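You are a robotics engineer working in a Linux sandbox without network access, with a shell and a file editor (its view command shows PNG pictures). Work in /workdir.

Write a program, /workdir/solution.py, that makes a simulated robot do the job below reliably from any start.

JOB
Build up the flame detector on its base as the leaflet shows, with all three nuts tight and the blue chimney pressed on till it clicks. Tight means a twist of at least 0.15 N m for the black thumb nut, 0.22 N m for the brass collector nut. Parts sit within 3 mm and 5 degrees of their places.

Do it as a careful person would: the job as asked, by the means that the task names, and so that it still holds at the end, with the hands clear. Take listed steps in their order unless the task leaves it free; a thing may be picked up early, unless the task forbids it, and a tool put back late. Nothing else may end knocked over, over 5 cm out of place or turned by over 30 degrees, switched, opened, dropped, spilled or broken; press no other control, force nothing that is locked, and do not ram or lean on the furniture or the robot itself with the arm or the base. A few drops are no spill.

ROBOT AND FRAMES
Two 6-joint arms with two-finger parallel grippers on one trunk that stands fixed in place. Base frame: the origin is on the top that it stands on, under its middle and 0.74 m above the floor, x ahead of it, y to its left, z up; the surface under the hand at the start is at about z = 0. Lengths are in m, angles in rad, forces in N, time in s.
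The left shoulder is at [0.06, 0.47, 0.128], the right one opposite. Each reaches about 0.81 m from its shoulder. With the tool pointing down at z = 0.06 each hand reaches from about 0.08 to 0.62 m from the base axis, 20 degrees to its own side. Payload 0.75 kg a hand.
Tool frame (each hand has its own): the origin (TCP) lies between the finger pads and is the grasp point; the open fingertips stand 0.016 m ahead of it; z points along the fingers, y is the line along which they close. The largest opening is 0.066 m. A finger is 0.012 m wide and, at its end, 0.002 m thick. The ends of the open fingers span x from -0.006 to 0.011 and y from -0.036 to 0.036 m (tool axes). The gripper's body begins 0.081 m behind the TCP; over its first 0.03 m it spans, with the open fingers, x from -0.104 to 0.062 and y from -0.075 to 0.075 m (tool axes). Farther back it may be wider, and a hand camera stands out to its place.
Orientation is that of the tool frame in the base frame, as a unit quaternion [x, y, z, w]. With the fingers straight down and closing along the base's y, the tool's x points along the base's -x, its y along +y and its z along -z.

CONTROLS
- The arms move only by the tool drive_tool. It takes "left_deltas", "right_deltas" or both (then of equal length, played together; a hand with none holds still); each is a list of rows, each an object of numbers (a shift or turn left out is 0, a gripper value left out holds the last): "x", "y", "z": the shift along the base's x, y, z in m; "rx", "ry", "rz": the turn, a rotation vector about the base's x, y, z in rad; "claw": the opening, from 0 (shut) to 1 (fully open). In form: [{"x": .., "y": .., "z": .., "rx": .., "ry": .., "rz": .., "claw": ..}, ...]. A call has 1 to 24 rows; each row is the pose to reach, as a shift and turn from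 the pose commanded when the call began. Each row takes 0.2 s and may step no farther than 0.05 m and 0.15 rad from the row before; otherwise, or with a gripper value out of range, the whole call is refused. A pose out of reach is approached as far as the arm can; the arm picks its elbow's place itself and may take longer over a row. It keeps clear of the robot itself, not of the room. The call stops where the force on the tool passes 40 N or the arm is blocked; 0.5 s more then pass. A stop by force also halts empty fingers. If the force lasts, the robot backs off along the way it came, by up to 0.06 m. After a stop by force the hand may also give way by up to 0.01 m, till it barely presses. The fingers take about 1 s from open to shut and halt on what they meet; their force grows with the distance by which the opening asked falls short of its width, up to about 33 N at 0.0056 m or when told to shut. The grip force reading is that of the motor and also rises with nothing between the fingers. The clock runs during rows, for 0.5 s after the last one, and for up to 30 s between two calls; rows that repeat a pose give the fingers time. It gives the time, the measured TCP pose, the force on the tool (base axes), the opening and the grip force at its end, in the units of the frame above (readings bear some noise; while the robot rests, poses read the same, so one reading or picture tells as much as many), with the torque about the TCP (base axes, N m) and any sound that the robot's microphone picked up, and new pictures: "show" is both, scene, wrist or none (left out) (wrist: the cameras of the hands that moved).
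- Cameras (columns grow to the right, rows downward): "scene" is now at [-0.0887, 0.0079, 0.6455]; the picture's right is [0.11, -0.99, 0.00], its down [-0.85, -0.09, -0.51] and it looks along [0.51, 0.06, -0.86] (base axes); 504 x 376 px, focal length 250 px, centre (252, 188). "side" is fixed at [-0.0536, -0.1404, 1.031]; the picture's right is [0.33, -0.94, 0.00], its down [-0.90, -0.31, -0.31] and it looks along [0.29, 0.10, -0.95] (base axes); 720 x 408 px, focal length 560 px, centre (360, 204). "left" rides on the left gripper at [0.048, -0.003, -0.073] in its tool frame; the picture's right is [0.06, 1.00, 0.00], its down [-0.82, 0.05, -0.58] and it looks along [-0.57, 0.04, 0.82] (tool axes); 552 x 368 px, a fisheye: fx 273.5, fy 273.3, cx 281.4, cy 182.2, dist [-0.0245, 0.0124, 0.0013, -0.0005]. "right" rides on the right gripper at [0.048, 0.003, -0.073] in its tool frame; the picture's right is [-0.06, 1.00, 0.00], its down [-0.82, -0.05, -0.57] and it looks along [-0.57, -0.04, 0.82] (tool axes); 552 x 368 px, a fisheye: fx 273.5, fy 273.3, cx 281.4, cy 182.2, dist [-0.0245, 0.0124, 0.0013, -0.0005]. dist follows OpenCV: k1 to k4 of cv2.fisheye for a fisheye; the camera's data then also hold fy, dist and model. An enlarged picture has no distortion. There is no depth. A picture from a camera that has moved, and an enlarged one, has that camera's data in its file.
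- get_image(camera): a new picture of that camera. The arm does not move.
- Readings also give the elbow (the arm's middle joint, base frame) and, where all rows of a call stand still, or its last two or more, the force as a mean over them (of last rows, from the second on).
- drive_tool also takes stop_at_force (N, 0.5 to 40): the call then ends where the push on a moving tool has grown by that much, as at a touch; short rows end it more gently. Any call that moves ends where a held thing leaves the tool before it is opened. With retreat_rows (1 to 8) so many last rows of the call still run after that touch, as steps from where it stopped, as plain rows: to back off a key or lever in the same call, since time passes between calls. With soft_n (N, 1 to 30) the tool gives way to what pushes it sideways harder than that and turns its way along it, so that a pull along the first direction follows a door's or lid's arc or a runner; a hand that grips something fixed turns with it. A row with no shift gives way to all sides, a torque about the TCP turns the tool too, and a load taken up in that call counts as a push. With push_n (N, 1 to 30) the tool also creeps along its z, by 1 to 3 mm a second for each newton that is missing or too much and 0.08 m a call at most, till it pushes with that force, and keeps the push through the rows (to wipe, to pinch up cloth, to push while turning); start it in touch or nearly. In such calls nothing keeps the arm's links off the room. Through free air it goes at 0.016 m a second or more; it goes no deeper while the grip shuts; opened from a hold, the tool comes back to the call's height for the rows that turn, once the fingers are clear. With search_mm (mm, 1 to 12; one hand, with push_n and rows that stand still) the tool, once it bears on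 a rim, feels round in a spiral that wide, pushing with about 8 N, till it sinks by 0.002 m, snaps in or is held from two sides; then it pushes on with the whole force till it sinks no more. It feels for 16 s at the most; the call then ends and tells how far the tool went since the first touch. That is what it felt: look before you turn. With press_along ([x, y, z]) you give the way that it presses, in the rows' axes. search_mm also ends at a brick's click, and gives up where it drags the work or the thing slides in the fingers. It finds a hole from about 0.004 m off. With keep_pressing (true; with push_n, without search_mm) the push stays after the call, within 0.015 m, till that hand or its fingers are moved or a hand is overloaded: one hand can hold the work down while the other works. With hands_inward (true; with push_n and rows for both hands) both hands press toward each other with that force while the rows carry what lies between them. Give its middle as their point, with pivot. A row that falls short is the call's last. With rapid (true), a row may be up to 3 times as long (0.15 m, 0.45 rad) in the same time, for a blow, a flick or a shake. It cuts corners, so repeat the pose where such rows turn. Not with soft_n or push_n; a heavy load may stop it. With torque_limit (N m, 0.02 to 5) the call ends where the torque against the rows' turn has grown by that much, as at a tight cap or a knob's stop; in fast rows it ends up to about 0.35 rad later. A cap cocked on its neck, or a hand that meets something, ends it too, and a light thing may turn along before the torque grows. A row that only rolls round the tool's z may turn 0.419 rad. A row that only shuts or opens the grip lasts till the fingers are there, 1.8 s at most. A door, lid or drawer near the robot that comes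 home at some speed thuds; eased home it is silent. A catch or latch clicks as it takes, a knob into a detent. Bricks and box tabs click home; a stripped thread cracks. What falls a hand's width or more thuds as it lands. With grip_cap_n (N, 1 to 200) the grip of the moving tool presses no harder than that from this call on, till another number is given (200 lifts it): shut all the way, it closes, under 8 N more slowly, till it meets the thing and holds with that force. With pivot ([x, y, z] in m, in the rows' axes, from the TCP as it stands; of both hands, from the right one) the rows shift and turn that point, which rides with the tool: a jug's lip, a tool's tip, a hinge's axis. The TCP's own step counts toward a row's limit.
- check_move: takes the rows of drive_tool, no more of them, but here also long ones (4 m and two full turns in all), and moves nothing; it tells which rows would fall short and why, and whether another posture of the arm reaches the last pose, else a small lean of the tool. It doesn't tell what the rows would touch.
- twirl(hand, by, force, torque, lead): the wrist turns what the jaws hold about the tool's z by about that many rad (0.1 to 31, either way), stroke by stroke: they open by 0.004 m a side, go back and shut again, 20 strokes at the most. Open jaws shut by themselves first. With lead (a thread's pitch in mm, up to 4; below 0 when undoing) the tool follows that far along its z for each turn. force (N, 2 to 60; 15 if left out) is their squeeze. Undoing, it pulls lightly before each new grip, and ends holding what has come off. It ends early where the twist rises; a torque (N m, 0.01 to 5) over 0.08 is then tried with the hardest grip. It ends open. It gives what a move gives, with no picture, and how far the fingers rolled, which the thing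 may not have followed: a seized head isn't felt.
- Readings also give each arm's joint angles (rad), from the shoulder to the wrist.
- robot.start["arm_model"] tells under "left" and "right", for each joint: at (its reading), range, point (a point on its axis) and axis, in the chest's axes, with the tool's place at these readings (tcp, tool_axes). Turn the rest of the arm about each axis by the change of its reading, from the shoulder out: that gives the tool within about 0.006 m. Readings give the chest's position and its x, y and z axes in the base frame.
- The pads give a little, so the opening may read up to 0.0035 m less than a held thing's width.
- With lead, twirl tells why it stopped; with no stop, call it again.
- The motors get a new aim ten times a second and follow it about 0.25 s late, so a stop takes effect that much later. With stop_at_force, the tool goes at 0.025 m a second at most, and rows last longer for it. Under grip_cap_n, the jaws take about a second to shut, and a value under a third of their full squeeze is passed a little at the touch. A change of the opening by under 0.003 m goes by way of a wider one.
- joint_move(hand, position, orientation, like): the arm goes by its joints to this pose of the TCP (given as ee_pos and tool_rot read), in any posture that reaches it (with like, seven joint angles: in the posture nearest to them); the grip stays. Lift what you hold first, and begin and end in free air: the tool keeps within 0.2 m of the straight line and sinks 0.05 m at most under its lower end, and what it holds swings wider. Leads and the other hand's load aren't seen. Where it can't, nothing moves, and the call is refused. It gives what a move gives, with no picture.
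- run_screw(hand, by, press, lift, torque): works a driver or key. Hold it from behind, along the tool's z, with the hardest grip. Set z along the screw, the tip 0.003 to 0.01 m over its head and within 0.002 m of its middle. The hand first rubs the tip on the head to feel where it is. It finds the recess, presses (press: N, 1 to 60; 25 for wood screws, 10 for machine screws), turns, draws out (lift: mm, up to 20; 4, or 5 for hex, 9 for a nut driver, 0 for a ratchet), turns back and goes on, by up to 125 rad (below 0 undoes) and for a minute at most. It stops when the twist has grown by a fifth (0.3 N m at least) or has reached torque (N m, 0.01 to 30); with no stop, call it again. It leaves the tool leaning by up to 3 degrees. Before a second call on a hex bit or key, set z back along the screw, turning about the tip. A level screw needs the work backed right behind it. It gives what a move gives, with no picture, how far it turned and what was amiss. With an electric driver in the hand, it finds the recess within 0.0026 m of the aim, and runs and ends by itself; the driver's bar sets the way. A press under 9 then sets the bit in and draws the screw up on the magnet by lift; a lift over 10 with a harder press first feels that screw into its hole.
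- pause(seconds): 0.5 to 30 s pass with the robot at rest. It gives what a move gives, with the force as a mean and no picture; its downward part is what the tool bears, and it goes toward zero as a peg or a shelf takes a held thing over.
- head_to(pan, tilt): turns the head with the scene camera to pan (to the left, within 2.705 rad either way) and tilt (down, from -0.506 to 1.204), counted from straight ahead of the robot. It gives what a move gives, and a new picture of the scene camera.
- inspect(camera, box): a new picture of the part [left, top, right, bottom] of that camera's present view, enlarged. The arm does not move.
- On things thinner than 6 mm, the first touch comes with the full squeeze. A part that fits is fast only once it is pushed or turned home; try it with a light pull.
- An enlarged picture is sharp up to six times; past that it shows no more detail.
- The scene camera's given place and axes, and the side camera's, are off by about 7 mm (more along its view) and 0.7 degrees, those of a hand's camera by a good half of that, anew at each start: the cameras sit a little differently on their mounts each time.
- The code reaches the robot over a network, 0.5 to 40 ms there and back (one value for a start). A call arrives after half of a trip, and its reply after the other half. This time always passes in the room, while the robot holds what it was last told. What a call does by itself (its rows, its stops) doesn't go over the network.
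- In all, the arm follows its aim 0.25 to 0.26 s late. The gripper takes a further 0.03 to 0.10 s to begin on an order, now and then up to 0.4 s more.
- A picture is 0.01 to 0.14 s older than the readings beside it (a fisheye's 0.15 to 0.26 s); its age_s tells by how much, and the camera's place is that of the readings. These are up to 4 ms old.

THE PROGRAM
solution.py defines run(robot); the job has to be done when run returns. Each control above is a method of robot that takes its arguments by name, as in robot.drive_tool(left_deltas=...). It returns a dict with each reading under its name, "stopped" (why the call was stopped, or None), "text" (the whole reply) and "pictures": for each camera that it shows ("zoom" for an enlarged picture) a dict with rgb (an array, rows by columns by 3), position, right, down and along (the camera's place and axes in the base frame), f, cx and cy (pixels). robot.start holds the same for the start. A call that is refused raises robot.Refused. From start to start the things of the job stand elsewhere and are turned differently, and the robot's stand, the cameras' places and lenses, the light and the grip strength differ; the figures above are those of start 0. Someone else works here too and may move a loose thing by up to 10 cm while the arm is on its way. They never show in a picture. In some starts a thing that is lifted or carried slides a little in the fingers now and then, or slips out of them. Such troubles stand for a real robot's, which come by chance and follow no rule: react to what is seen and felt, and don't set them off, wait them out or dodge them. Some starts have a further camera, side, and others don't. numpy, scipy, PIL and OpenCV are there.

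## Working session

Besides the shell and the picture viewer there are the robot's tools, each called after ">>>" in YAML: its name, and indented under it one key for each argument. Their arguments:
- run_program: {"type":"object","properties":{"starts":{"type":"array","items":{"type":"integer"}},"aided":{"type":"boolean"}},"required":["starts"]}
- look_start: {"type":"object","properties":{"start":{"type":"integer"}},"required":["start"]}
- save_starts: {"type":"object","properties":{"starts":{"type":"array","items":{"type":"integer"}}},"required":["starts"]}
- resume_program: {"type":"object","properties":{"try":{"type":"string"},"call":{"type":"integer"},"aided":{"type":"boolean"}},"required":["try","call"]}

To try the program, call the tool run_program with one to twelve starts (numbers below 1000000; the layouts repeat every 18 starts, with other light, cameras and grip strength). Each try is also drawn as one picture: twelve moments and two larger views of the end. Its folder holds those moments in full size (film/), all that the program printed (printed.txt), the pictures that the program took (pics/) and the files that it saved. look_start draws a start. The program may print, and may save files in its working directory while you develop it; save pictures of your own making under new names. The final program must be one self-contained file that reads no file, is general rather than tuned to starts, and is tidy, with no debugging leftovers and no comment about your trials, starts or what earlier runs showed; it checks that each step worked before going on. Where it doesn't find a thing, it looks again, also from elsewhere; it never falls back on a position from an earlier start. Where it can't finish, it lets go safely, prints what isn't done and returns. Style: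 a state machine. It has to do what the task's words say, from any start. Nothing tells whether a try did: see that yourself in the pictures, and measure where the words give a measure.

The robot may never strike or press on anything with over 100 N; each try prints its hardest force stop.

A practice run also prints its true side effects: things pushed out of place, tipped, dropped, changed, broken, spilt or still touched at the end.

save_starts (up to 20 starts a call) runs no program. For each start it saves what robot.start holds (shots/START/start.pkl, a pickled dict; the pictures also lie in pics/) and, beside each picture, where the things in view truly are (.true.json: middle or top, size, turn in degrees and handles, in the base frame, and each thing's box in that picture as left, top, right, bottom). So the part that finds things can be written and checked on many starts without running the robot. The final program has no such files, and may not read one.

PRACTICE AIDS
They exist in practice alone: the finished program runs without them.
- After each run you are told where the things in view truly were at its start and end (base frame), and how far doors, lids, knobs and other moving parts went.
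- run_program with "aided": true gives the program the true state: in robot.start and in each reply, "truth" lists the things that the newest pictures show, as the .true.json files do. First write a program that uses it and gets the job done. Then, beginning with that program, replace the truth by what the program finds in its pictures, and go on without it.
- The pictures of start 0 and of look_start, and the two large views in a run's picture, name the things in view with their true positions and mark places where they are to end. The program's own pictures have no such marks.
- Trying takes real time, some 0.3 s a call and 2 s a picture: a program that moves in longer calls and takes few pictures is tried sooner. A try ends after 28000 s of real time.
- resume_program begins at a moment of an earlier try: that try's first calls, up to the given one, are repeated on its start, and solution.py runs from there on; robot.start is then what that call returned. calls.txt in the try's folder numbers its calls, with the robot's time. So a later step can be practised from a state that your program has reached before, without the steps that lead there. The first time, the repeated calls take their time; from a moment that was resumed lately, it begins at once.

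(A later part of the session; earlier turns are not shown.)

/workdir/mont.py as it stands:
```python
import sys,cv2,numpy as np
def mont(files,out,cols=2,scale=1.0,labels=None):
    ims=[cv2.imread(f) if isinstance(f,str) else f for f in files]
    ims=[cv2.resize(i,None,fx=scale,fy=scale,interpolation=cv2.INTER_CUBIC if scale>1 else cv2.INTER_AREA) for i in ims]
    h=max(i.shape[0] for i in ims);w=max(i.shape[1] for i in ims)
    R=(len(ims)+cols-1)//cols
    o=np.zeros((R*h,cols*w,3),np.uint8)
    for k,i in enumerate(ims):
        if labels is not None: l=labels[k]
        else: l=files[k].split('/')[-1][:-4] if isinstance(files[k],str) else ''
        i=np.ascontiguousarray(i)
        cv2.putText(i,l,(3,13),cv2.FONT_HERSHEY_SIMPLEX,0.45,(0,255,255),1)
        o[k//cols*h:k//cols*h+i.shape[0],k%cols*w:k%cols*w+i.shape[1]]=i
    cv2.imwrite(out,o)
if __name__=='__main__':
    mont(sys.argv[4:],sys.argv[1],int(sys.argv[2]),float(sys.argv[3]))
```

```bash
cd /workdir && cat src/a_geometry.py src/b_parts.py
```

```text
import numpy as np
import cv2
from scipy.spatial import ConvexHull
from scipy.spatial.transform import Rotation

MM = 0.001
DEG = np.pi / 180
X, Y, Z = np.eye(3)


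# ---------------------------------------------------------------------------
# Poses (4 x 4 matrices)
# ---------------------------------------------------------------------------

def unit(v):
    return np.asarray(v, float) / (np.linalg.norm(v) + 1e-12)


def rot(vector):
    return Rotation.from_rotvec(np.array(vector, float)).as_matrix()


def rotvec(R):
    return Rotation.from_matrix(R).as_rotvec()


def pose(p=(0, 0, 0), R=np.eye(3)):
    T = np.eye(4)
    T[:3, :3], T[:3, 3] = R, p
    return T


def inv(T):
    return pose(-T[:3, :3].T @ T[:3, 3], T[:3, :3].T)


def apply(T, points):
    return np.asarray(points, float) @ T[:3, :3].T + T[:3, 3]


def shifted(T, shift):
    return pose(T[:3, 3] + shift, T[:3, :3])


def nudged(T, step):
    """T shifted by step[:3] and turned about its own origin by step[3:]."""
    return pose(T[:3, 3] + step[:3], rot(step[3:]) @ T[:3, :3])


def gap(T, goal):
    """The step that takes T to goal."""
    return np.r_[goal[:3, 3] - T[:3, 3], rotvec(goal[:3, :3] @ T[:3, :3].T)]


def angle(a, b):
    return np.arctan2(np.linalg.norm(np.cross(a, b)), np.dot(a, b))


def swing(a, b):
    """The shortest rotation that turns direction a into direction b."""
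    axis = np.cross(unit(a), unit(b))
    if np.linalg.norm(axis) < 1e-6:
        axis = np.cross(a, [0.6, 0.8, 0.01])
    return rot(unit(axis) * angle(a, b))


def wrap(a):
    return (a + np.pi) % (2 * np.pi) - np.pi


def heading(v):
    return np.arctan2(v[1], v[0])


def level(direction):
    return np.array([np.cos(direction), np.sin(direction), 0.0])


# ---------------------------------------------------------------------------
# Solids: each gives the edges that an eye would see and tells what it hides
# ---------------------------------------------------------------------------

def segment(a, b, spacing):
    count = max(1, int(np.linalg.norm(b - a) / spacing))
    along = (np.arange(count)[:, None] + 0.5) / count
    return a + along * (b - a), np.tile(unit(b - a), (count, 1))


def circle(centre, radius, spacing):
    count = max(8, int(2 * np.pi * radius / spacing))
    a = (np.arange(count) + 0.5) * 2 * np.pi / count
    c, s, o = np.cos(a), np.sin(a), np.zeros(count)
    return centre + radius * np.c_[c, s, o], np.c_[-s, c, o]


def joined(pieces):
    pieces = pieces or [(np.zeros((0, 3)), np.zeros((0, 3)))]
    return np.vstack([p for p, _ in pieces]), np.vstack([d for _, d in pieces])


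class Turned:
    """A solid of revolution about z. The closed outline is given as (radius, z) in mm,
    anticlockwise; a third entry marks a corner that shows no edge."""

    def __init__(self, outline):
        self.outline = np.array([corner[:2] for corner in outline], float) * MM
        self.sharp = [len(corner) == 2 and corner[0] > 0 for corner in outline]

    def edges(self, eye, spacing):
        pieces = [circle(z * Z, r, spacing) for (r, z), sharp in zip(self.outline, self.sharp) if sharp]
        reach, towards = np.hypot(eye[0], eye[1]), heading(eye)
        for (r0, z0), (r1, z1) in zip(self.outline, np.roll(self.outline, -1, 0)):
            if z1 - z0 < 1.5 * MM or min(r0, r1) == 0:
                continue
            radius_at_eye = r0 + (r1 - r0) * (eye[2] - z0) / (z1 - z0)
            if abs(radius_at_eye) < reach:
                for side in (-1, 1):
                    out = level(towards + side * np.arccos(radius_at_eye / reach))
                    pieces.append(segment(r0 * out + z0 * Z, r1 * out + z1 * Z, spacing))
        return joined(pieces)

    def hides(self, points, eye):
        ray = eye - points
        ray /= np.linalg.norm(ray, axis=1)[:, None]
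        ray[:, 2] += 1e-9
        (r0, z0), (r1, z1) = self.outline.T, np.roll(self.outline, -1, 0).T
        px, py, pz, dx, dy, dz = [v[:, None] for v in (*points.T, *ray.T)]
        flat, near = np.abs(z1 - z0) < 1e-7, 0.35 * MM
        t = (z0[flat] - pz) / dz
        r = np.hypot(px + t * dx, py + t * dy)
        hit = ((t > near) & (r > np.minimum(r0, r1)[flat]) & (r < np.maximum(r0, r1)[flat])).any(1)
        r0, z0, r1, z1 = r0[~flat], z0[~flat], r1[~flat], z1[~flat]
        slope = (r1 - r0) / (z1 - z0)
        here = r0 + slope * (pz - z0)
        a = dx ** 2 + dy ** 2 - (slope * dz) ** 2 + 1e-12
        b = px * dx + py * dy - here * slope * dz
        disc = b ** 2 - a * (px ** 2 + py ** 2 - here ** 2)
        for side in (-1, 1):
            t = (-b + side * np.sqrt(np.maximum(disc, 0))) / a
            z = pz + t * dz
            hit |= ((disc > 1e-12) & (t > near) & (z > np.minimum(z0, z1)) & (z < np.maximum(z0, z1))).any(1)
        return hit


class Prism:
    """A convex polygon (anticlockwise, mm) drawn out along z, with through holes (x, y, radius)."""

    def __init__(self, corners, bottom, top, holes=(), foot_shows=True):
        self.corners = np.array(corners, float) * MM
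        self.bottom, self.top, self.foot_shows = bottom * MM, top * MM, foot_shows
        self.holes = np.array(holes, float).reshape(-1, 3) * MM
        side = np.roll(self.corners, -1, 0) - self.corners
        out = np.c_[side[:, 1], -side[:, 0], np.zeros(len(side))] / np.linalg.norm(side, axis=1)[:, None]
        self.normals = np.vstack([out, Z, -Z])
        self.limits = np.r_[(out[:, :2] * self.corners).sum(1), self.top, -self.bottom]

    def edges(self, eye, spacing):
        pieces = []
        for a, b in zip(self.corners, np.roll(self.corners, -1, 0)):
            pieces.append(segment(np.r_[a, self.top], np.r_[b, self.top], spacing))
            if self.foot_shows:
                pieces.append(segment(np.r_[a, self.bottom], np.r_[b, self.bottom], spacing))
            if self.top - self.bottom > 3 * MM:
                pieces.append(segment(np.r_[a, self.bottom], np.r_[a, self.top], spacing))
        face = self.top if eye[2] > self.top else self.bottom
        pieces += [circle(np.array([x, y, face]), r, spacing / 2) for x, y, r in self.holes]
        return joined(pieces)

    def hides(self, points, eye):
        ray = eye - points
        hit = crosses(self.normals, self.limits - 0.05 * MM, points, ray)
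        ends = [points[:, :2] + ray[:, :2] * np.maximum((z - points[:, 2:]) / (ray[:, 2:] + 1e-12), 0)
                for z in (self.bottom, self.top)]
        for x, y, r in self.holes:
            hit &= np.maximum(*[np.hypot(e[:, 0] - x, e[:, 1] - y) for e in ends]) > r + 0.02 * MM
        return hit


class Hull:
    """The convex hull of corners (mm), with the edges between the given pairs of them."""

    def __init__(self, corners, pairs=()):
        self.corners, self.pairs = np.array(corners, float) * MM, pairs
        faces = ConvexHull(self.corners).equations
        self.normals, self.limits = faces[:, :3], -faces[:, 3]

    def edges(self, eye, spacing):
        return joined([segment(self.corners[a], self.corners[b], spacing) for a, b in self.pairs])

    def hides(self, points, eye):
        return crosses(self.normals, self.limits - 0.2 * MM, points, eye - points)


def crosses(normals, limits, points, rays):
    """Which rays pass through the convex body normals . x <= limits."""
    speed = rays @ normals.T + 1e-15
    t = (limits - points @ normals.T) / speed
    return np.where(speed < 0, t, 0).max(1).clip(0) < np.where(speed > 0, t, 1).min(1).clip(None, 1)


def rectangle(x0, x1, y0, y1):
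    return [(x0, y0), (x1, y0), (x1, y1), (x0, y1)]


def hexagon(radius, turn=0.0):
    return [radius * level(turn + k * np.pi / 3)[:2] for k in range(6)]


class Body:
    """Solids that move together, each with its pose in the body's frame."""

    def __init__(self, *members):
        self.members = [m if isinstance(m, tuple) else (m, np.eye(4)) for m in members]

    def edges(self, eye, spacing):
        pieces = []
        for solid, T in self.members:
            points, directions = solid.edges(apply(inv(T), eye), spacing)
            pieces.append((apply(T, points), directions @ T[:3, :3].T))
        return joined(pieces)

    def hides(self, points, eye):
        hit = np.zeros(len(points), bool)
        for solid, T in self.members:
            back = inv(T)
            hit |= solid.hides(apply(back, points), apply(back, eye))
        return hit


class Screen:
    """A solid that hides what lies behind it but whose own edges are not used."""

    def __init__(self, solid):
        self.hides = solid.hides

    def edges(self, eye, spacing):
        return joined([])


def at(x=0.0, y=0.0, z=0.0, R=np.eye(3)):
    return pose(np.array([x, y, z]) * MM, R)


# ---------------------------------------------------------------------------
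# The things of the job (mm; each stands on its origin with z up, as it is fitted)
# ---------------------------------------------------------------------------

STUDS = [(8, 48), (8, -48)]
STUD = Turned([(0, 40), (3, 40), (3, 55), (2, 56), (0, 56)])
GAS_FITTING = Screen(Prism(rectangle(-43, -20, -6, 6), 16, 30))
BASE = Body(Prism(rectangle(-45, 45, -80, 80), 0, 10), Prism(rectangle(-25, 25, -60, 60), 10, 40),
            Turned([(3.3, 40, 0), (8, 40), (8, 47.6), (7.6, 48), (4.3, 48), (3.3, 47)]),
            *[(STUD, at(x, y)) for x, y in STUDS], (GAS_FITTING, at(0, 28)), (GAS_FITTING, at(0, -28)))
STUD_HOLES = [(x, y, 3.75) for x, y in STUDS]

BODIES = dict(
    jet=Body(Turned([(0, 0), (3, 0), (3, 20), (0, 20)]), Prism(hexagon(5.75), 20, 31),
             Turned([(0, 31), (1.9, 31), (1.2, 40), (0, 40)])),
    gasket=Body(Prism(rectangle(-23, 23, -58, 58), 0, 2, STUD_HOLES + [(0, 0, 8.75)], foot_shows=False)),
    housing=Body(Prism(rectangle(-23, 23, -58, 58), 0, 5, STUD_HOLES),
                 Turned([(9.5, 5, 0), (15, 5), (15, 51), (14, 52), (11.8, 52), (11.2, 51.2), (11.2, 46), (9.5, 46)]),
                 Screen(Prism(rectangle(-32, -12, -5, 5), 17, 30))),
    thumb=Body(Turned([(3, 0), (7, 0), (7, 4), (10.6, 4), (10.6, 14), (4.3, 14), (3, 14)])),
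    insulator=Body(Turned([(7.1, 0), (10.4, 0), (10.8, 0.4), (10.8, 11.6), (10.4, 12), (7.1, 12), (6.3, 11.2),
                           (6.3, 0.8)])),
    tube=Body(Turned([(4.9, 0), (6, 0), (6, 37), (10.7, 37), (10.7, 39), (6, 39), (6, 65), (4.9, 65)])),
    brass=Body(Turned([(15.4, 0), (18, 0), (18, 14), (18.6, 14), (18.6, 34), (7.5, 34), (7.5, 30), (15.4, 30, 0)])),
    chimney=Body(Turned([(6.3, 0), (12, 0), (12, 4), (10, 6), (10, 27.5), (9.5, 28), (6.3, 28)])))

FINGERTIP = 16 * MM


def fingers(opening):
    """Both fingers in the tool frame: their ends with edges, the rest as a screen."""
    end = [(8.4, 0, 16), (-1.6, 0, 16), (8.4, 1.6, 16), (-1.6, 1.6, 16)]
    middle = [(13.5, 2.5, -10), (-10.8, 2.5, -10), (13.5, 13.3, -10), (-10.8, 13.3, -10)]
    root = [(22, 6, -50), (-25, 6, -50), (22, 32, -50), (-25, 32, -50)]
    solids = []
    for side in (-1, 1):
        def placed(corners):
            return [(x, side * (y + opening / 2 / MM), z) for x, y, z in corners]
        solids += [Hull(placed(end + middle), [(0, 1), (0, 2), (1, 5), (2, 6)]), Hull(placed(middle + root))]
    return Body(*solids)
```

```bash
cd /workdir && cat src/c_vision.py src/d_arm.py
```

```text
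# ---------------------------------------------------------------------------
# Fitting solids to the edges in a picture
# ---------------------------------------------------------------------------

def camera_pose(picture):
    axes = np.column_stack([picture["right"], picture["down"], picture["along"]])
    return pose(picture["position"], Rotation.from_matrix(axes).as_matrix())


class View:
    """An enlarged (pinhole) picture with the pose of its camera."""

    def __init__(self, picture, T):
        self.T, self.f, self.rgb = T, picture["f"], picture["rgb"]
        self.centre = np.array([picture["cx"], picture["cy"]]) - 0.5
        self.size = np.array(self.rgb.shape[1::-1])
        self.light = np.log(self.rgb.astype(np.float32) + 30)
        self.cache = {}

    @property
    def eye(self):
        return self.T[:3, 3]

    def project(self, points):
        local = apply(inv(self.T), points)
        return self.centre + self.f * local[..., :2] / np.maximum(local[..., 2:], 1e-3)

    def ray(self, pixel):
        return self.T[:3, :3] @ np.r_[(np.asarray(pixel) - self.centre) / self.f, 1]

    def depth(self, point):
        return (point - self.eye) @ self.T[:3, 2]

    def on_level(self, pixel, z):
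        ray = self.ray(pixel)
        return self.eye + ray * (z - self.eye[2]) / ray[2]

    def slopes(self, blur):
        """Brightness slopes along columns and rows, scaled so that a step reads as its height."""
        if blur not in self.cache:
            soft = cv2.GaussianBlur(self.light, (0, 0), blur)
            scale = np.hypot(blur, 1.0) * 2.5 / 8
            self.cache[blur] = [cv2.Sobel(soft, cv2.CV_32F, *d, scale=scale) for d in ((1, 0), (0, 1))]
        return self.cache[blur]

    def directions(self, shrink):
        """Edge directions as doubled angles, near unit length on any clear edge."""
        if ("directions", shrink) not in self.cache:
            gx, gy = self.slopes(max(0.8, 0.45 * shrink))
            field = np.dstack([(gx * gx - gy * gy).mean(2), (2 * gx * gy).mean(2)])
            field /= (gx * gx + gy * gy).mean(2)[..., None] + FAINT ** 2
            if shrink > 1:
                rows, columns = self.size[::-1] // shrink * shrink
                field = cv2.resize(field[:rows, :columns], None, fx=1 / shrink, fy=1 / shrink,
                                   interpolation=cv2.INTER_AREA)
            self.cache["directions", shrink] = field
        return self.cache["directions", shrink]


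FAINT = 0.07


def outline(view, body, T, screens=(), step=5.0, clip=True):
    """The body's visible edge points: their places, pixels and normals in the picture."""
    eye = apply(inv(T), view.eye)
    points, directions = body.edges(eye, step * max(view.depth(T[:3, 3]), 0.03) / view.f)
    seen = ~body.hides(points, eye)
    points, directions = apply(T, points[seen]), directions[seen] @ T[:3, :3].T
    pixels = view.project(points)
    along = view.project(points + 1e-5 * directions) - pixels
    length = np.linalg.norm(along, axis=1)
    seen = length > 0.15 * 1e-5 * view.f / view.depth(T[:3, 3])
    if clip:
        seen &= ((pixels > 2) & (pixels < view.size - 3)).all(1)
    for other, U in screens:
        back = inv(U)
        seen &= ~other.hides(apply(back, points), apply(back, view.eye))
    normals = np.c_[along[:, 1], -along[:, 0]][seen] / length[seen, None]
    return points[seen], pixels[seen], normals


def sample(image, pixels):
    pixels = pixels.astype(np.float32)
    return cv2.remap(image, pixels[..., 0], pixels[..., 1], cv2.INTER_LINEAR, borderMode=cv2.BORDER_REPLICATE)


def nearest_edges(view, pixels, normals, reach):
    """Along each normal, the offset (px) of the most likely edge, and how clear it is (0 to 1)."""
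    stride = 0.5 if reach <= 3 else 1.0
    offsets = np.arange(-reach - stride, reach + 1.5 * stride, stride)
    spots = pixels[:, None] + offsets[None, :, None] * normals[:, None]
    gx, gy = [sample(g, spots) for g in view.slopes(0.8 if reach <= 4 else 1.5)]
    nx, ny = normals[:, None, None, 0], normals[:, None, None, 1]
    across, along = ((gx * nx + gy * ny) ** 2).mean(2), ((gy * nx - gx * ny) ** 2).mean(2)
    clear = np.maximum(across - 3 * along, 0) / (across + FAINT ** 2)
    height = np.sqrt(across)
    before, middle, after = height[:, :-2], height[:, 1:-1], height[:, 2:]
    merit = ((middle >= before) & (middle > after)) * clear[:, 1:-1] * middle ** 0.25
    merit *= np.exp(-0.5 * (offsets[1:-1] / (0.6 * reach)) ** 2)
    pick = np.arange(len(pixels)), merit.argmax(1)
    bend = np.minimum(before[pick] - 2 * middle[pick] + after[pick], -1e-6)
    offset = offsets[1:-1][pick[1]] + stride * np.clip(0.5 * (before[pick] - after[pick]) / bend, -0.5, 0.5)
    return offset, clear[:, 1:-1][pick] * (merit[pick] > 0)


def pixel_shifts(view, points, normals):
    """How far each edge point's pixel moves along its normal as the point moves (px per m)."""
    local = apply(inv(view.T), points)
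    slope = np.c_[normals, -(normals * local[:, :2]).sum(1) / local[:, 2]] * (view.f / local[:, 2:])
    return slope @ view.T[:3, :3].T


class Fit:
    """A pose, the share of the body's outline that was found there, and the pose's information matrix."""

    def __init__(self, T, support=0.0, information=np.zeros((6, 6)), count=0):
        self.T, self.support, self.information, self.count = T, support, information, count


def spread(shift, turn):
    """An information matrix from standard deviations in place and turn."""
    return np.diag(1 / np.r_[np.broadcast_to(shift, 3), np.broadcast_to(turn, 3)] ** 2)


def fit(views, body, T, belief, screens=(), reaches=(10, 6, 4, 3, 2, 2), expected=None):
    """Draws the body's pose onto the edges in the views, held to the expected pose by the belief."""
    expected = T if expected is None else expected
    result = Fit(T)
    for reach in reaches:
        rows, offsets, weights = [], [], []
        for view in views:
            points, pixels, normals = outline(view, body, T, screens)
            if len(points):
                offset, clear = nearest_edges(view, pixels, normals, reach)
                shifts = pixel_shifts(view, points, normals)
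                rows.append(np.c_[shifts, np.cross(points - T[:3, 3], shifts)])
                offsets.append(offset)
                weights.append(clear)
        if sum(map(len, rows)) < 12:
            return Fit(T)
        J, offset, clear = np.vstack(rows), np.concatenate(offsets), np.concatenate(weights)
        step, pull = np.zeros(6), gap(T, expected)
        for scale in np.array([1, 0.5, 0.3, 0.3]) * reach:
            weight = clear / (1 + ((offset - J @ step) / scale) ** 2) ** 2 / (EDGE_NOISE * max(1, reach / 4)) ** 2
            information = J.T @ (weight[:, None] * J)
            step = np.linalg.solve(information + belief, J.T @ (weight * offset) + belief @ pull)
        T = nudged(T, step)
        support = np.mean(clear * np.exp(-0.5 * (offset - J @ step) ** 2))
        result = Fit(T, support, information, len(J))
    return result


EDGE_NOISE = 1.5


def slide(view, body, T, radius, screens=(), peaks=1):
    """Slides the body's outline over the picture, up to radius (m) sideways.
    Gives the best places as (score, pose)."""
    _, pixels, normals = outline(view, body, T, screens, clip=False)
    if len(pixels) < 12:
        return []
    depth = view.depth(T[:3, 3])
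    shrink = int(np.clip(np.ptp(pixels, axis=0).max() / 45, 1, 6))
    field = view.directions(shrink)
    reach = int(radius * view.f / depth / shrink) + 1
    cells = np.round((pixels + 0.5) / shrink - 0.5).astype(int)
    low, high = cells.min(0), cells.max(0) + 1
    if (high - low).max() > 600:
        return []
    stencil = np.zeros((*(high - low)[::-1], 2), np.float32)
    doubled = np.c_[normals[:, 0] ** 2 - normals[:, 1] ** 2, 2 * normals[:, 0] * normals[:, 1]]
    np.add.at(stencil, (cells[:, 1] - low[1], cells[:, 0] - low[0]), doubled / len(cells))
    window = cv2.warpAffine(field, np.c_[np.eye(2), reach - low], tuple(high - low + 2 * reach),
                            flags=cv2.INTER_NEAREST)
    scores = cv2.matchTemplate(window, stencil, cv2.TM_CCORR)
    found = []
    for _ in range(peaks):
        _, score, _, place = cv2.minMaxLoc(scores)
        cv2.circle(scores, place, max(3, int((high - low).min() / 5)), -1, -1)
        pixel = view.project(T[:3, 3]) + (np.array(place) - reach) * shrink
        ray, old = view.ray(pixel), T[:3, 3] - view.eye
        found.append((score, pose(view.eye + unit(ray) * np.linalg.norm(old), T[:3, :3])))
    return found


def locate(view, body, guesses, radius, belief, screens=(), peaks=2, keep=5):
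    """Finds a body from rough guesses of its pose: slides each, then fits the best few."""
    found = sorted((hit for T in guesses for hit in slide(view, body, T, radius, screens, peaks)),
                   key=lambda hit: -hit[0])
    fits = [fit([view], body, T, belief, screens, (16, 12, 8, 6, 4, 3)) for _, T in found[:keep]]
    best = max(fits, key=lambda f: f.support, default=None)
    if best is None:
        return Fit(guesses[0])
    return fit([view], body, best.T, belief, screens, (3, 2, 2))


def nearer_and_farther(view, T, shares=(0.93, 1.0, 1.07)):
    return [pose(view.eye + share * (T[:3, 3] - view.eye), T[:3, :3]) for share in shares]


# ---------------------------------------------------------------------------
# An arm with its gripper and hand camera
# ---------------------------------------------------------------------------

FULL_OPENING = 66 * MM
DOWN = np.diag([-1.0, 1.0, -1.0])
ROW_NAMES = ("x", "y", "z", "rx", "ry", "rz")
JOINT_RANGES = np.array([(-2.9, 2.9), (-1.5, 1.35), (0.4, 2.75), (-1.7, 1.7), (0.25, 2.1), (-2.9, 2.9)])
JOINT_PLAY = np.array([0.022, 0.045, 0.025, 0.025, 0.025, 0.03])


def about_z(a):
    return np.array([[np.cos(a), -np.sin(a), 0], [np.sin(a), np.cos(a), 0], [0, 0, 1]])


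def about_y(a):
    return np.array([[np.cos(a), 0, np.sin(a)], [0, 1, 0], [-np.sin(a), 0, np.cos(a)]])


class Arm:
    """Poses are those of the true tool: the joint readings corrected by the estimated offsets."""

    def __init__(self, robot, side):
        self.robot, self.side = robot, side
        model = robot.start["arm_model"][side]
        shoulder, elbow, wrist, tcp = np.array([model["point"][k] for k in (1, 3, 5)] + [model["tcp"]])
        self.shoulder = shoulder + robot.start["chest position"]
        self.lengths = np.linalg.norm([elbow - shoulder, wrist - elbow, tcp - wrist], axis=1)
        self.offsets = np.zeros(6)
        self.note(robot.start)
        self.lens = robot.start["pictures"][side]
        self.mount = inv(self.tool) @ camera_pose(self.lens)

    def forward(self, q):
        upper, fore = about_z(q[0]) @ about_y(q[1]), about_z(q[0]) @ about_y(q[1] + q[2])
        R = fore @ about_z(q[3]) @ about_y(q[4]) @ about_z(q[5])
        return pose(self.shoulder + np.c_[upper[:, 2], fore[:, 2], R[:, 2]] @ self.lengths, R)

    def joints(self, T):
        upper, fore, hand = self.lengths
        w = T[:3, 3] - hand * T[:3, 2] - self.shoulder
        bend = np.arccos(np.clip((w @ w - upper ** 2 - fore ** 2) / (2 * upper * fore), -1, 1))
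        lean = np.arctan2(np.hypot(w[0], w[1]), w[2]) - np.arctan2(fore * np.sin(bend), upper + fore * np.cos(bend))
        R = (about_z(heading(w)) @ about_y(lean + bend)).T @ T[:3, :3]
        return np.array([heading(w), lean, bend, heading(R[:, 2]), np.arccos(np.clip(R[2, 2], -1, 1)),
                         np.arctan2(R[2, 1], -R[2, 0])])

    def leeway(self, T):
        """How far (rad) the joints stay from the ends of their useful ranges at this pose."""
        q = self.joints(T) - self.offsets
        return min((q - JOINT_RANGES[:, 0]).min(), (JOINT_RANGES[:, 1] - q).min())

    def note(self, reply):
        def reading(name):
            return reply[f"{self.side}_{name}"]
        self.q = self.joints(pose(reading("ee_pos"), Rotation.from_quat(reading("tool_rot")).as_matrix()))
        self.opening, self.force = reading("grip_width"), np.array(reading("contact_force"))
        return reply

    @property
    def tool(self):
        return self.forward(self.q + self.offsets)

    def play(self, postures, opening=None, **options):
        """Runs rows through these true joint postures, in as many calls as it takes."""
        reply = None
        for batch in np.array_split(np.array(postures), (len(postures) + 23) // 24):
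            origin = self.forward(self.q)
            rows = [dict(zip(ROW_NAMES, gap(origin, self.forward(q - self.offsets)).tolist())) for q in batch]
            if opening is not None:
                rows = [dict(row, claw=float(np.clip(opening / FULL_OPENING, 0, 1))) for row in rows]
            reply = self.note(self.robot.drive_tool(**{f"{self.side}_deltas": rows}, **options))
            if reply["stopped"]:
                break
        return reply

    def line(self, start, goal, pace):
        """Postures along a straight line, with the wrist turning the way its joints allow."""
        q0, q1 = self.joints(start), self.joints(goal)
        turn = np.abs(q1 - q0) @ [1, 0.3, 0.3, 1, 0.3, 1]
        count = int(max(np.linalg.norm((goal - start)[:3, 3]) / pace, turn / 0.11)) + 1
        while True:
            poses = [pose(start[:3, 3] + share * (goal - start)[:3, 3], self.forward(q0 + share * (q1 - q0))[:3, :3])
                     for share in np.linspace(0, 1, count + 1)]
            if max(np.linalg.norm(gap(a, b)[3:]) for a, b in zip(poses, poses[1:])) < 0.125:
                return [self.joints(T) for T in poses[1:]]
            count += 1 + count // 5

    def move(self, *goals, pace=0.035, hold=0, **options):
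        postures, start = [], self.tool
        for goal in goals:
            postures += self.line(start, goal, pace)
            start = goal
        return self.play(postures + postures[-1:] * hold, **options)

    def run_up(self, goal, way):
        """The joint offsets from which every joint meets the goal as it will go on moving along the way."""
        q = self.joints(goal)
        onward = self.joints(shifted(goal, 0.002 * way)) - q
        share = np.where(np.abs(onward) > 2e-4, np.sign(onward), 1)
        return -share * np.maximum(np.abs(onward) * 8, JOINT_PLAY * np.where(np.abs(onward) > 2e-4, 1, 0.8))

    def approach(self, goal, way=-Z, via=(), **options):
        """Backs off and comes to the goal with the friction and play of all joints taken up from one side."""
        q, back = self.joints(goal), self.run_up(goal, way)
        postures, start = [], self.tool
        for point in [*via, self.forward(q + back)]:
            postures += self.line(start, point, 0.035)
            start = point
        return self.play(postures + [q + share * back for share in (1, 0.7, 0.4, 0.15, 0, 0, 0)], **options)

    def settle(self, goal, way=-Z, within=0.5 * MM, tries=3):
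        """Repeats the approach until the tool rests at the goal, sideways to the way."""
        for _ in range(tries):
            reply = self.approach(goal, way)
            miss = gap(self.tool, goal)[:3]
            if reply["stopped"] or np.linalg.norm(miss - way * (miss @ way)) < within:
                break
        return reply

    def grip(self, opening, rows=1, **options):
        row = {"claw": float(np.clip(opening / FULL_OPENING, 0, 1))}
        return self.note(self.robot.drive_tool(**{f"{self.side}_deltas": [row] * (1 + rows)}, **options))

    def look(self, points, margin=8 * MM):
        """An enlarged picture of the hand camera round these points."""
        camera = self.tool @ self.mount
        local = apply(inv(camera), points)
        off_axis = np.arctan2(np.hypot(local[:, 0], local[:, 1]), local[:, 2])
        bent = off_axis * np.polyval([*self.lens["dist"][::-1], 1], off_axis ** 2)
        pixels = self.lens["f"] * (bent / np.hypot(local[:, 0], local[:, 1]))[:, None] * local[:, :2]
        pixels += self.lens["cx"], self.lens["cy"]
        margin *= self.lens["f"] / np.linalg.norm(local, axis=1).mean()
        size = np.array(self.lens["rgb"].shape[1::-1])
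        low = np.clip(pixels.min(0) - margin, 0, size - 60)
        high = np.clip(pixels.max(0) + margin, low + 60, size)
        reply = self.robot.inspect(camera=self.side, box=[int(v) for v in (*low, *high)])
        return View(reply["pictures"]["zoom"], camera)

    def hand(self):
        return fingers(self.opening), self.tool

    def find_fingers(self):
        """Corrects the camera's place on the hand by where it sees the fingertips."""
        body, T = self.hand()
        view = self.look(apply(T, [(x, y * self.opening, 0.01) for x in (-0.02, 0.015) for y in (-0.6, 0.6)]))
        found = locate(view, body, nearer_and_farther(view, T, (0.9, 0.95, 1, 1.05, 1.1)), 14 * MM,
                       spread(6 * MM, 0.1 * DEG), peaks=1)
        if found.support > 0.6:
            self.mount = inv(found.T) @ view.T
        return found
```

```bash
cd /workdir && cat dev/e5lib.py dev/e7.py dev/record.py dev/data.py
```

```text
np.set_printoptions(precision=2,suppress=True,linewidth=200)
NAMES=dict(jet='flame jet',gasket='red gasket',housing='detector housing',thumb='black thumb nut',insulator='white insulator',tube='collector tube',brass='brass collector nut',chimney='blue chimney')
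H=dict(jet=40,gasket=2,housing=52,thumb=14,insulator=12,tube=65,brass=34,chimney=28)
W=dict(jet=11,gasket=46,housing=30,thumb=22,insulator=22,tube=12,brass=38,chimney=20)
TIP=dict(jet=22,gasket=-3,housing=36,thumb=6,insulator=7,tube=43,brass=18,chimney=10)
def corners(body,T):
    p=body.edges(np.array([1.,1,1]),0.005)[0]; lo,hi=p.min(0),p.max(0)
    return apply(T,[(x,y,z) for x in(lo[0],hi[0]) for y in(lo[1],hi[1]) for z in(lo[2],hi[2])])
def draw(view,items,name,screens=()):
    im=view.rgb[:,:,::-1].copy()
    for body,T in items:
        _,px,n=outline(view,body,T,screens,step=5)
        if len(px)==0: continue
        off,cl=nearest_edges(view,px,n,2)
        for p,o,c in zip(px,off,cl): cv2.circle(im,(int(p[0]*16),int(p[1]*16)),12,(0,255,0) if c>0.4 and abs(o)<1 else (0,0,255),-1,cv2.LINE_AA,4)
    cv2.imwrite(name+'.jpg',im)
class Job:
    def __init__(s,robot):
        s.robot=robot; s.arms={h:Arm(robot,h) for h in('left','right')}; s.truth=robot.start['truth']
        c=[t for t in s.truth if t['name']=='detector base'][0]['centre']; s.base=pose([c[0],c[1],0.004]); s.placed=[]; s.obs={'left':[],'right':[]}
    def n(s): return len(s.robot.log)-1
    def assembly(s): return Body(*BASE.members,*[(BODIES[k],T) for k,T in s.placed])
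    def park(s,a):
        sg=1 if a.side=='left' else -1; T=a.tool
        a.move(shifted(T,Z*max(0,0.17-T[2,3])),pose([0.25,sg*0.45,0.22],DOWN),pace=0.045)
    def see_base(s,a,guess=None,screens=(),tag='base',tight=False):
        T=s.base if guess is None else guess; body=s.assembly()
        v=a.look(apply(T,[(x,y,0.03) for x in(-.04,.04) for y in(-.07,.07)]))
        sc=[a.hand(),*screens]
        if guess is None: f=locate(v,body,[nudged(G,np.r_[0,0,0,0,0,t]) for G in nearer_and_farther(v,T) for t in(-.05,0,.05)],0.03,spread(0.02,0.1),sc,keep=3)
        elif tight: f=fit([v],body,T,spread(0.0005,0.003),sc,(4,3,2))
        else: f=fit([v],body,T,spread(0.003,0.015),sc,(16,10,6,4,3,2,2))
        draw(v,[(body,f.T)],f'{s.n():03d}_{tag}',sc)
        e=gap(s.base,f.T); print(s.n(),tag,a.side,round(f.support,2),e[:3]/MM,e[3:]/DEG)
        if f.support>0.5: s.obs[a.side].append((a.q.copy(),s.base@inv(f.T)@a.tool))
        return f.T
    def calib(s,a):
        d=a.offsets.copy(); Wt=np.r_[[1/0.002]*3,[1/(0.6*DEG)]*3]
        def res(d): return np.concatenate([gap(a.forward(q+d),T)*Wt for q,T in s.obs[a.side]]+[d/(3*DEG)])
        from scipy.optimize import least_squares
        r=least_squares(res,d); a.offsets=r.x; print('offsets',a.offsets/DEG,'rms',r.fun.std())
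    def out(s,a,p): return heading(p-a.shoulder)
    def wake(s,a):
        c=s.base[:3,3]+[0,0,0.04]; o=s.out(a,c)
        for k,(yaw,tilt,d) in enumerate(((0,0.45,0.11),(0,0.0,0.075),(0.9,0.15,0.08),(-0.9,0.15,0.08))):
            R=about_z(o)@about_y(-tilt)@about_z(yaw)@DOWN; T=pose(c-R@np.array([-0.012,0,d]),R)
            a.approach(T,via=[shifted(T,Z*0.03)] if k==0 else (),opening=0.045)
            if k==0:
                m=a.mount; f=a.find_fingers(); print('fingers',f.support,gap(m,a.mount)[:3]/MM)
            s.see_base(a); s.calib(a)
    def pick(s,a,kind,t,yaw=None,x=0.0):
        c=np.array(t['centre']); big=kind in('gasket','housing'); body=BODIES[kind]
        P=pose(c-Z*H[kind]/2*MM,about_z((t['yaw']+90)*DEG) if big else np.eye(3))
        def grasp(P):
            R=about_z(yaw if yaw is not None else s.out(a,c))@DOWN
            if big: R=P[:3,:3]@about_z(yaw)@DOWN
            return pose(apply(P,Z*(TIP[kind]*MM+FINGERTIP))-R[:,0]*x,R)
        op=min(W[kind]*MM+0.018,0.066); clear=(H[kind]-TIP[kind])*MM
        G=shifted(grasp(P),Z*(clear+0.025))
        a.approach(G,via=[pose([*a.tool[:2,3],0.16],a.tool[:3,:3]),pose([*G[:2,3],0.16],G[:3,:3])],opening=op)
        v=a.look(corners(body,P),0.012); sc=[a.hand()]
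        Rs=[about_z(k*10*DEG) for k in range(6)] if kind=='jet' else [np.eye(3)]
        f=locate(v,body,[g for R in Rs for g in nearer_and_farther(v,P@pose(R=R))],0.015,spread(0.008,[0.7*DEG,0.7*DEG,0.1]),sc)
        draw(v,[(body,f.T)],f'{s.n():03d}_{kind}',sc); print(s.n(),kind,round(f.support,2),gap(P,f.T)[:3]/MM,gap(P,f.T)[3:]/DEG); P=f.T
        if kind=='jet':
            h=heading(P[:3,0]); o=s.out(a,c); yaw=h+np.round((o-h)/(60*DEG))*60*DEG
        a.approach(shifted(grasp(P),Z*(clear+0.005)))
        v2=a.look(corners(body,P),0.004); sc=[a.hand()]
        f=locate(v2,body,[P],0.004,spread(0.002,[0.7*DEG,0.7*DEG,0.1]),sc)
        draw(v2,[(body,f.T)],f'{s.n():03d}_{kind}',sc); print(s.n(),kind,round(f.support,2),gap(P,f.T)[:3]/MM,gap(P,f.T)[3:]/DEG); P=f.T
        G=grasp(P); a.settle(shifted(G,Z*(clear+0.003)),within=1*MM,tries=2)
        a.move(G,pace=0.005,hold=1); print('  at grasp',gap(a.tool,G)[:3]/MM,gap(a.tool,G)[3:]/DEG)
        a.grip(0,grip_cap_n=dict(gasket=10).get(kind,200)); held=inv(a.tool)@P; print('  shut',a.opening/MM,gap(a.tool,G)[:3]/MM)
        a.move(shifted(a.tool,Z*0.04),pace=0.01,hold=1)
        return s.in_hand(a,kind,held)
    def in_hand(s,a,kind,held,tag='held'):
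        body=BODIES[kind]; P=a.tool@held; v=a.look(corners(body,P),0.004); sc=[a.hand()]
        f=locate(v,body,[P],0.004,spread(0.002,3*DEG),sc); draw(v,[(body,f.T),a.hand()],f'{s.n():03d}_{kind}_{tag}',sc)
        new=inv(a.tool)@f.T; print(s.n(),tag,kind,round(f.support,2),'p',new[:3,3]/MM,'axis',new[:2,2]/DEG,'change',gap(held,new)[:3]/MM,gap(held,new)[3:]/DEG,'w',a.opening/MM)
        return new
    def align(s,a,kind,held,seat,entry):
        big=kind in('gasket','housing')
        def tool_for(B,z):
            P=B@seat; P=shifted(P,B[:3,2]*(z*MM-seat[2,3]))
            if not big:
                R=about_z(s.yaw)@DOWN; R=swing(R@held[:3,2],P[:3,2])@R; P=pose(P[:3,3],R@held[:3,:3])
            return P@inv(held)
        G=tool_for(s.base,entry+15); z=max(0.17,G[2,3]+0.005) if len(s.placed)>2 else 0.15
        if kind=='gasket': G=shifted(G,-X*0.05)
        if a.approach(G,via=[pose([*a.tool[:2,3],z],a.tool[:3,:3]),pose([*G[:2,3],z],G[:3,:3])])['stopped']: raise RuntimeError('lost')
        B=s.see_base(a,s.base,screens=[(BODIES[kind],a.tool@held)])
        a.approach(tool_for(B,entry+5),via=[tool_for(B,entry+15)])
        held=s.in_hand(a,kind,held); B=s.see_base(a,B,[(BODIES[kind],a.tool@held)],tight=kind=='gasket')
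        a.settle(tool_for(B,entry+4))
        G=tool_for(B,entry+4); print('  aligned',gap(a.tool,G)[:3]/MM,gap(a.tool,G)[3:]/DEG)
        return held,B,lambda z:tool_for(B,z)
    def lower(s,a,at_z,z,pace=0.002):
        G=at_z(z); a.move(G,pace=pace,hold=1); print(s.n(),'  lowered',z,gap(a.tool,G)[:3]/MM,gap(a.tool,G)[3:]/DEG,a.force,a.opening/MM)
    def release(s,a,kind,seat,B):
        a.grip(a.opening+0.012); a.move(shifted(a.tool,Z*0.035),pace=0.01)
        return s.check(a,kind,seat,B)
    def check(s,a,kind,seat,B):
        a.approach(shifted(a.tool,-Z*0.005),opening=0.066); body=BODIES[kind]
        B=s.see_base(a,B,[(body,B@seat)]); P=B@seat; v=a.look(corners(body,P),0.006); sc=[a.hand(),(s.assembly(),B)]
        Rs=[about_z(k*10*DEG) for k in range(6)] if kind=='jet' else [np.eye(3)]
        f=locate(v,body,[P@pose(R=R) for R in Rs],0.006,spread(0.003,[2*DEG,2*DEG,0.1]),sc); draw(v,[(body,f.T)],f'{s.n():03d}_{kind}_check',sc)
        e=gap(seat,inv(B)@f.T); print(s.n(),'CHECK',kind,round(f.support,2),e[:3]/MM,e[3:]/DEG)
        s.placed.append((kind,seat)); s.calib(a)
    def things(s,kind): return [t for t in s.truth if t['name']==NAMES[kind]]
def tr(r,name,near):
    T=[t for t in r['truth'] if t['name']==name]
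    if not T: return None
    t=min(T,key=lambda t:np.linalg.norm(np.array(t['centre'])-near)); return [round(1e3*v) for v in t['centre']],t['yaw'],t['tilt']
def extra(r): return [l for l in r['text'].split('\n') if not l.startswith(('left_','right_','chest','head','t:','left joints','right joints','stops so'))]
def stroke(a,span,lead,cap,width,first=False,**kw):
    z=a.forward(a.q)[:3,2]; n=int(np.ceil(span/0.41)); rows=[]
    def row(roll,claw,dz=0.0): return dict(zip(ROW_NAMES,np.r_[z*dz,z*roll].tolist()),claw=claw)
    op=(width+7)/66
    if first: rows=[row(span*k/n,0) for k in range(1,n+1)]
    else: rows=[row(0,op)]+[row(-span*k/n,op) for k in range(1,n+1)]+[row(-span,op,lead),row(-span,0,lead)]+[row(-span*(1-k/n),0,lead) for k in range(1,n+1)]
    return a.note(a.robot.drive_tool(**{a.side+'_deltas':rows},grip_cap_n=cap,**kw))
def screw(j,a,kind,span,count,cap,pitch):
    T0=a.tool; still=0; last=None
    def say(k,r): print(j.n(),k,r['t'],'nut',tr(r,NAMES[kind],a.tool[:3,3]),'base',tr(r,'detector base',0)[:2],'d',gap(T0,a.tool)[:3]/MM,'F',a.force,'M',r[a.side+'_ft_torque'][2],'w',round(a.opening/MM,1),r[a.side+'_grip_force'],extra(r))
    a.move(shifted(a.tool,Z*0.002)); r=stroke(a,span,0,cap,W[kind],True); say(0,r)
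    for k in range(1,count):
        r=stroke(a,span,pitch*MM*span/6.283,cap,W[kind]); say(k,r)
        yaw=tr(r,NAMES[kind],a.tool[:3,3])[1]
        if a.opening<0.01: return
        if last is not None and abs(wrap((yaw-last)*DEG))<0.5*span: still+=1
        last=yaw
        if still>=2: break
    a.grip(W[kind]*MM+0.007); T=a.tool; a.move(T@pose(R=about_z(-span))); 
    for lim in(0.15,0.25,0.35):
        r=a.grip(0,grip_cap_n=200); say('grip',r); z=a.forward(a.q)[:3,2]
        r=a.note(a.robot.drive_tool(**{a.side+'_deltas':[dict(zip(ROW_NAMES[3:],(z*0.02*k).tolist())) for k in range(1,21)]},torque_limit=lim)); say(('tight',lim,round(heading(-a.tool[:3,0])/DEG,1)),r)
    r=a.grip(W[kind]*MM+0.012); say('open',r)
def precision(j,a):
    rng=np.random.default_rng(1); c=j.base[:3,3]+[0,0,0.11]; G0=pose(c,about_z(j.out(a,c))@DOWN); a.move(shifted(G0,Z*0.05)); out=[]
    P=dict(fast=(1,0.7,0.4,0.15,0,0,0),slow=(1,1,0.7,0.5,0.35,0.25,0.17,0.1,0.05,0,0),even=(1,)+tuple(np.linspace(1,0,11)),slower=(1,)+tuple(np.linspace(1,0,20)),big=(1.5,1.5,1.2,0.9,0.7,0.5,0.4,0.3,0.2,0.1,0))
    for name,shares in P.items():
        E=[]
        for k in range(13):
            G=shifted(G0,rng.uniform(-1,1,3)*0.0015); q,back=a.joints(G),a.run_up(G,-Z)
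            a.play(a.line(a.tool,a.forward(q+shares[0]*back),0.035)+[q+s*back for s in shares]); e1=gap(a.tool,G)[:3]; q1=a.q+a.offsets-q
            a.note(a.robot.drive_tool(**{a.side+'_deltas':[{'z':-0.001*i} for i in range(1,6)]})); e2=gap(a.tool,shifted(G,-Z*0.005))[:3]
            R=G0[:3,:3].T
            if k: E.append(np.r_[R@e1/MM,R@(e2-e1)/MM,q1*1e3])
        E=np.array(E); print(name,'rms at hover',np.sqrt((E[:,:3]**2).mean(0)),'descent drift mean',E[:,3:6].mean(0),'sd',E[:,3:6].std(0),'joints',E[:,6:].std(0))
def run(robot):
    j=Job(robot); L,R=j.arms['left'],j.arms['right']
    j.park(R); j.park(L)
    if abs(j.things('jet')[0]['centre'][1]-0.282)>0.003:
        return precision(j,L if j.base[1,3]>0 else R)
    a=L; j.wake(a); j.yaw=j.out(a,j.base[:3,3])
    def put(kind,t,z0,entry,steps,xy=(0,0),free=True,**kw):
        seat=at(*xy,z0); held=j.pick(a,kind,t,**kw); held,B,at_z=j.align(a,kind,held,seat,entry)
        for z in steps:
            j.lower(a,at_z,z,0.0015); r=robot.log[-1][2]; print('     ',tr(r,NAMES[kind],a.tool[:3,3]),extra(r))
        j.in_hand(a,kind,held,'in')
        if free: j.release(a,kind,seat,B)
        return seat,B
    put('jet',j.things('jet')[0],28,48,(46,40,29),x=0.001)
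    try: put('gasket',j.things('gasket')[0],40,56,(53,45),yaw=-np.pi/2,x=0.001)
    except RuntimeError: a.grip(0.066)
    t=j.things('housing')[0]; turn=(t['yaw']+90)*DEG
    put('housing',t,42,56,(53,46,41),yaw=-0.9-turn/2,x=0.001)
    j.park(a); a=R; j.wake(a); j.yaw=(99.5+39)*DEG
    seat,B=put('thumb',j.things('thumb')[0],47,56,(55,52),(8,-48),False)
    screw(j,a,'thumb',78*DEG,45,10,1.0); j.release(a,'thumb',seat,B)
    j.yaw=j.out(a,j.base[:3,3])
    put('insulator',j.things('insulator')[1],88,94,(92,87))
    put('tube',j.things('tube')[0],63,100,(97,85,62),x=0.001)
    put('insulator',j.things('insulator')[0],102,128,(125,115,101))
    j.yaw+=1.0
    seat,B=put('brass',j.things('brass')[0],84,104,(100,94,90),free=False)
    screw(j,a,'brass',120*DEG,30,10,1.5); j.release(a,'brass',seat,B); j.yaw-=1.0
    seat,B=put('chimney',j.things('chimney')[0],118,128,(126,122,119,116,113,110,106),free=False)
    j.release(a,'chimney',seat,B); j.park(a)


# ---- dev only: log all calls ----
import pickle as _pickle, time as _time
class _Recorder:
    def __init__(s,robot):
        s._r=robot; s.start=robot.start; s.Refused=robot.Refused; s.log=[]; s._rec('start',{},robot.start)
    def _rec(s,name,kw,r):
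        d={k:v for k,v in r.items() if k!='pictures'}
        d['pictures']={c:{a:b for a,b in p.items() if a!='rgb'} for c,p in r.get('pictures',{}).items()}
        s.log.append((name,kw,d))
    def __getattr__(s,name):
        def call(**kw):
            try: r=getattr(s._r,name)(**kw)
            except s.Refused as e:
                s.log.append((name,kw,{'refused':str(e),'pictures':{}})); print('  #%d REFUSED'%(len(s.log)-1),name,e); raise
            s._rec(name,kw,r)
            if r.get('stopped'): print('  #%d STOPPED'%(len(s.log)-1),name,r['stopped'])
            return r
        return call
_run=run
def run(robot):
    rec=_Recorder(robot); t0=_time.time()
    try: _run(rec)
    finally:
        _pickle.dump(rec.log,open('log.pkl','wb')); print('calls',len(rec.log),'wall',round(_time.time()-t0),'cpu',round(_time.process_time()))
import pickle,glob,json,cv2,numpy as np,os,sys
sys.path.insert(0,'/workdir')
from mont import mont
def load(run):
    """list of (tag, picture dict with rgb, last readings)"""
    d='/workdir/runs/'+run
    log=pickle.load(open(d+'/log.pkl','rb'))
    out=[];last={}
    for i,(n,kw,r) in enumerate(log):
        if 'left_ee_pos' in r or 'right_ee_pos' in r: last={**last,**r}
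        for c,p in r['pictures'].items():
            out.append(dict(i=i,tag=kw.get('tag'),cam=kw.get('camera',c),kind=c,p=p,r=last,truth=r.get('truth')))
    files=sorted(glob.glob(d+'/pics/*.png'))
    assert len(files)==len(out),(len(files),len(out))
    by={}
    for f in files: by.setdefault(os.path.basename(f)[4:-4] if os.path.basename(f)[3]=='_' else os.path.basename(f)[5:-4],[]).append(f)
    for o in out:
        o['file']=by[o['kind']].pop(0)
    return out
def rgb(o):
    o['p']['rgb']=cv2.imread(o['file'])[:,:,::-1].copy(); return o['p']
```

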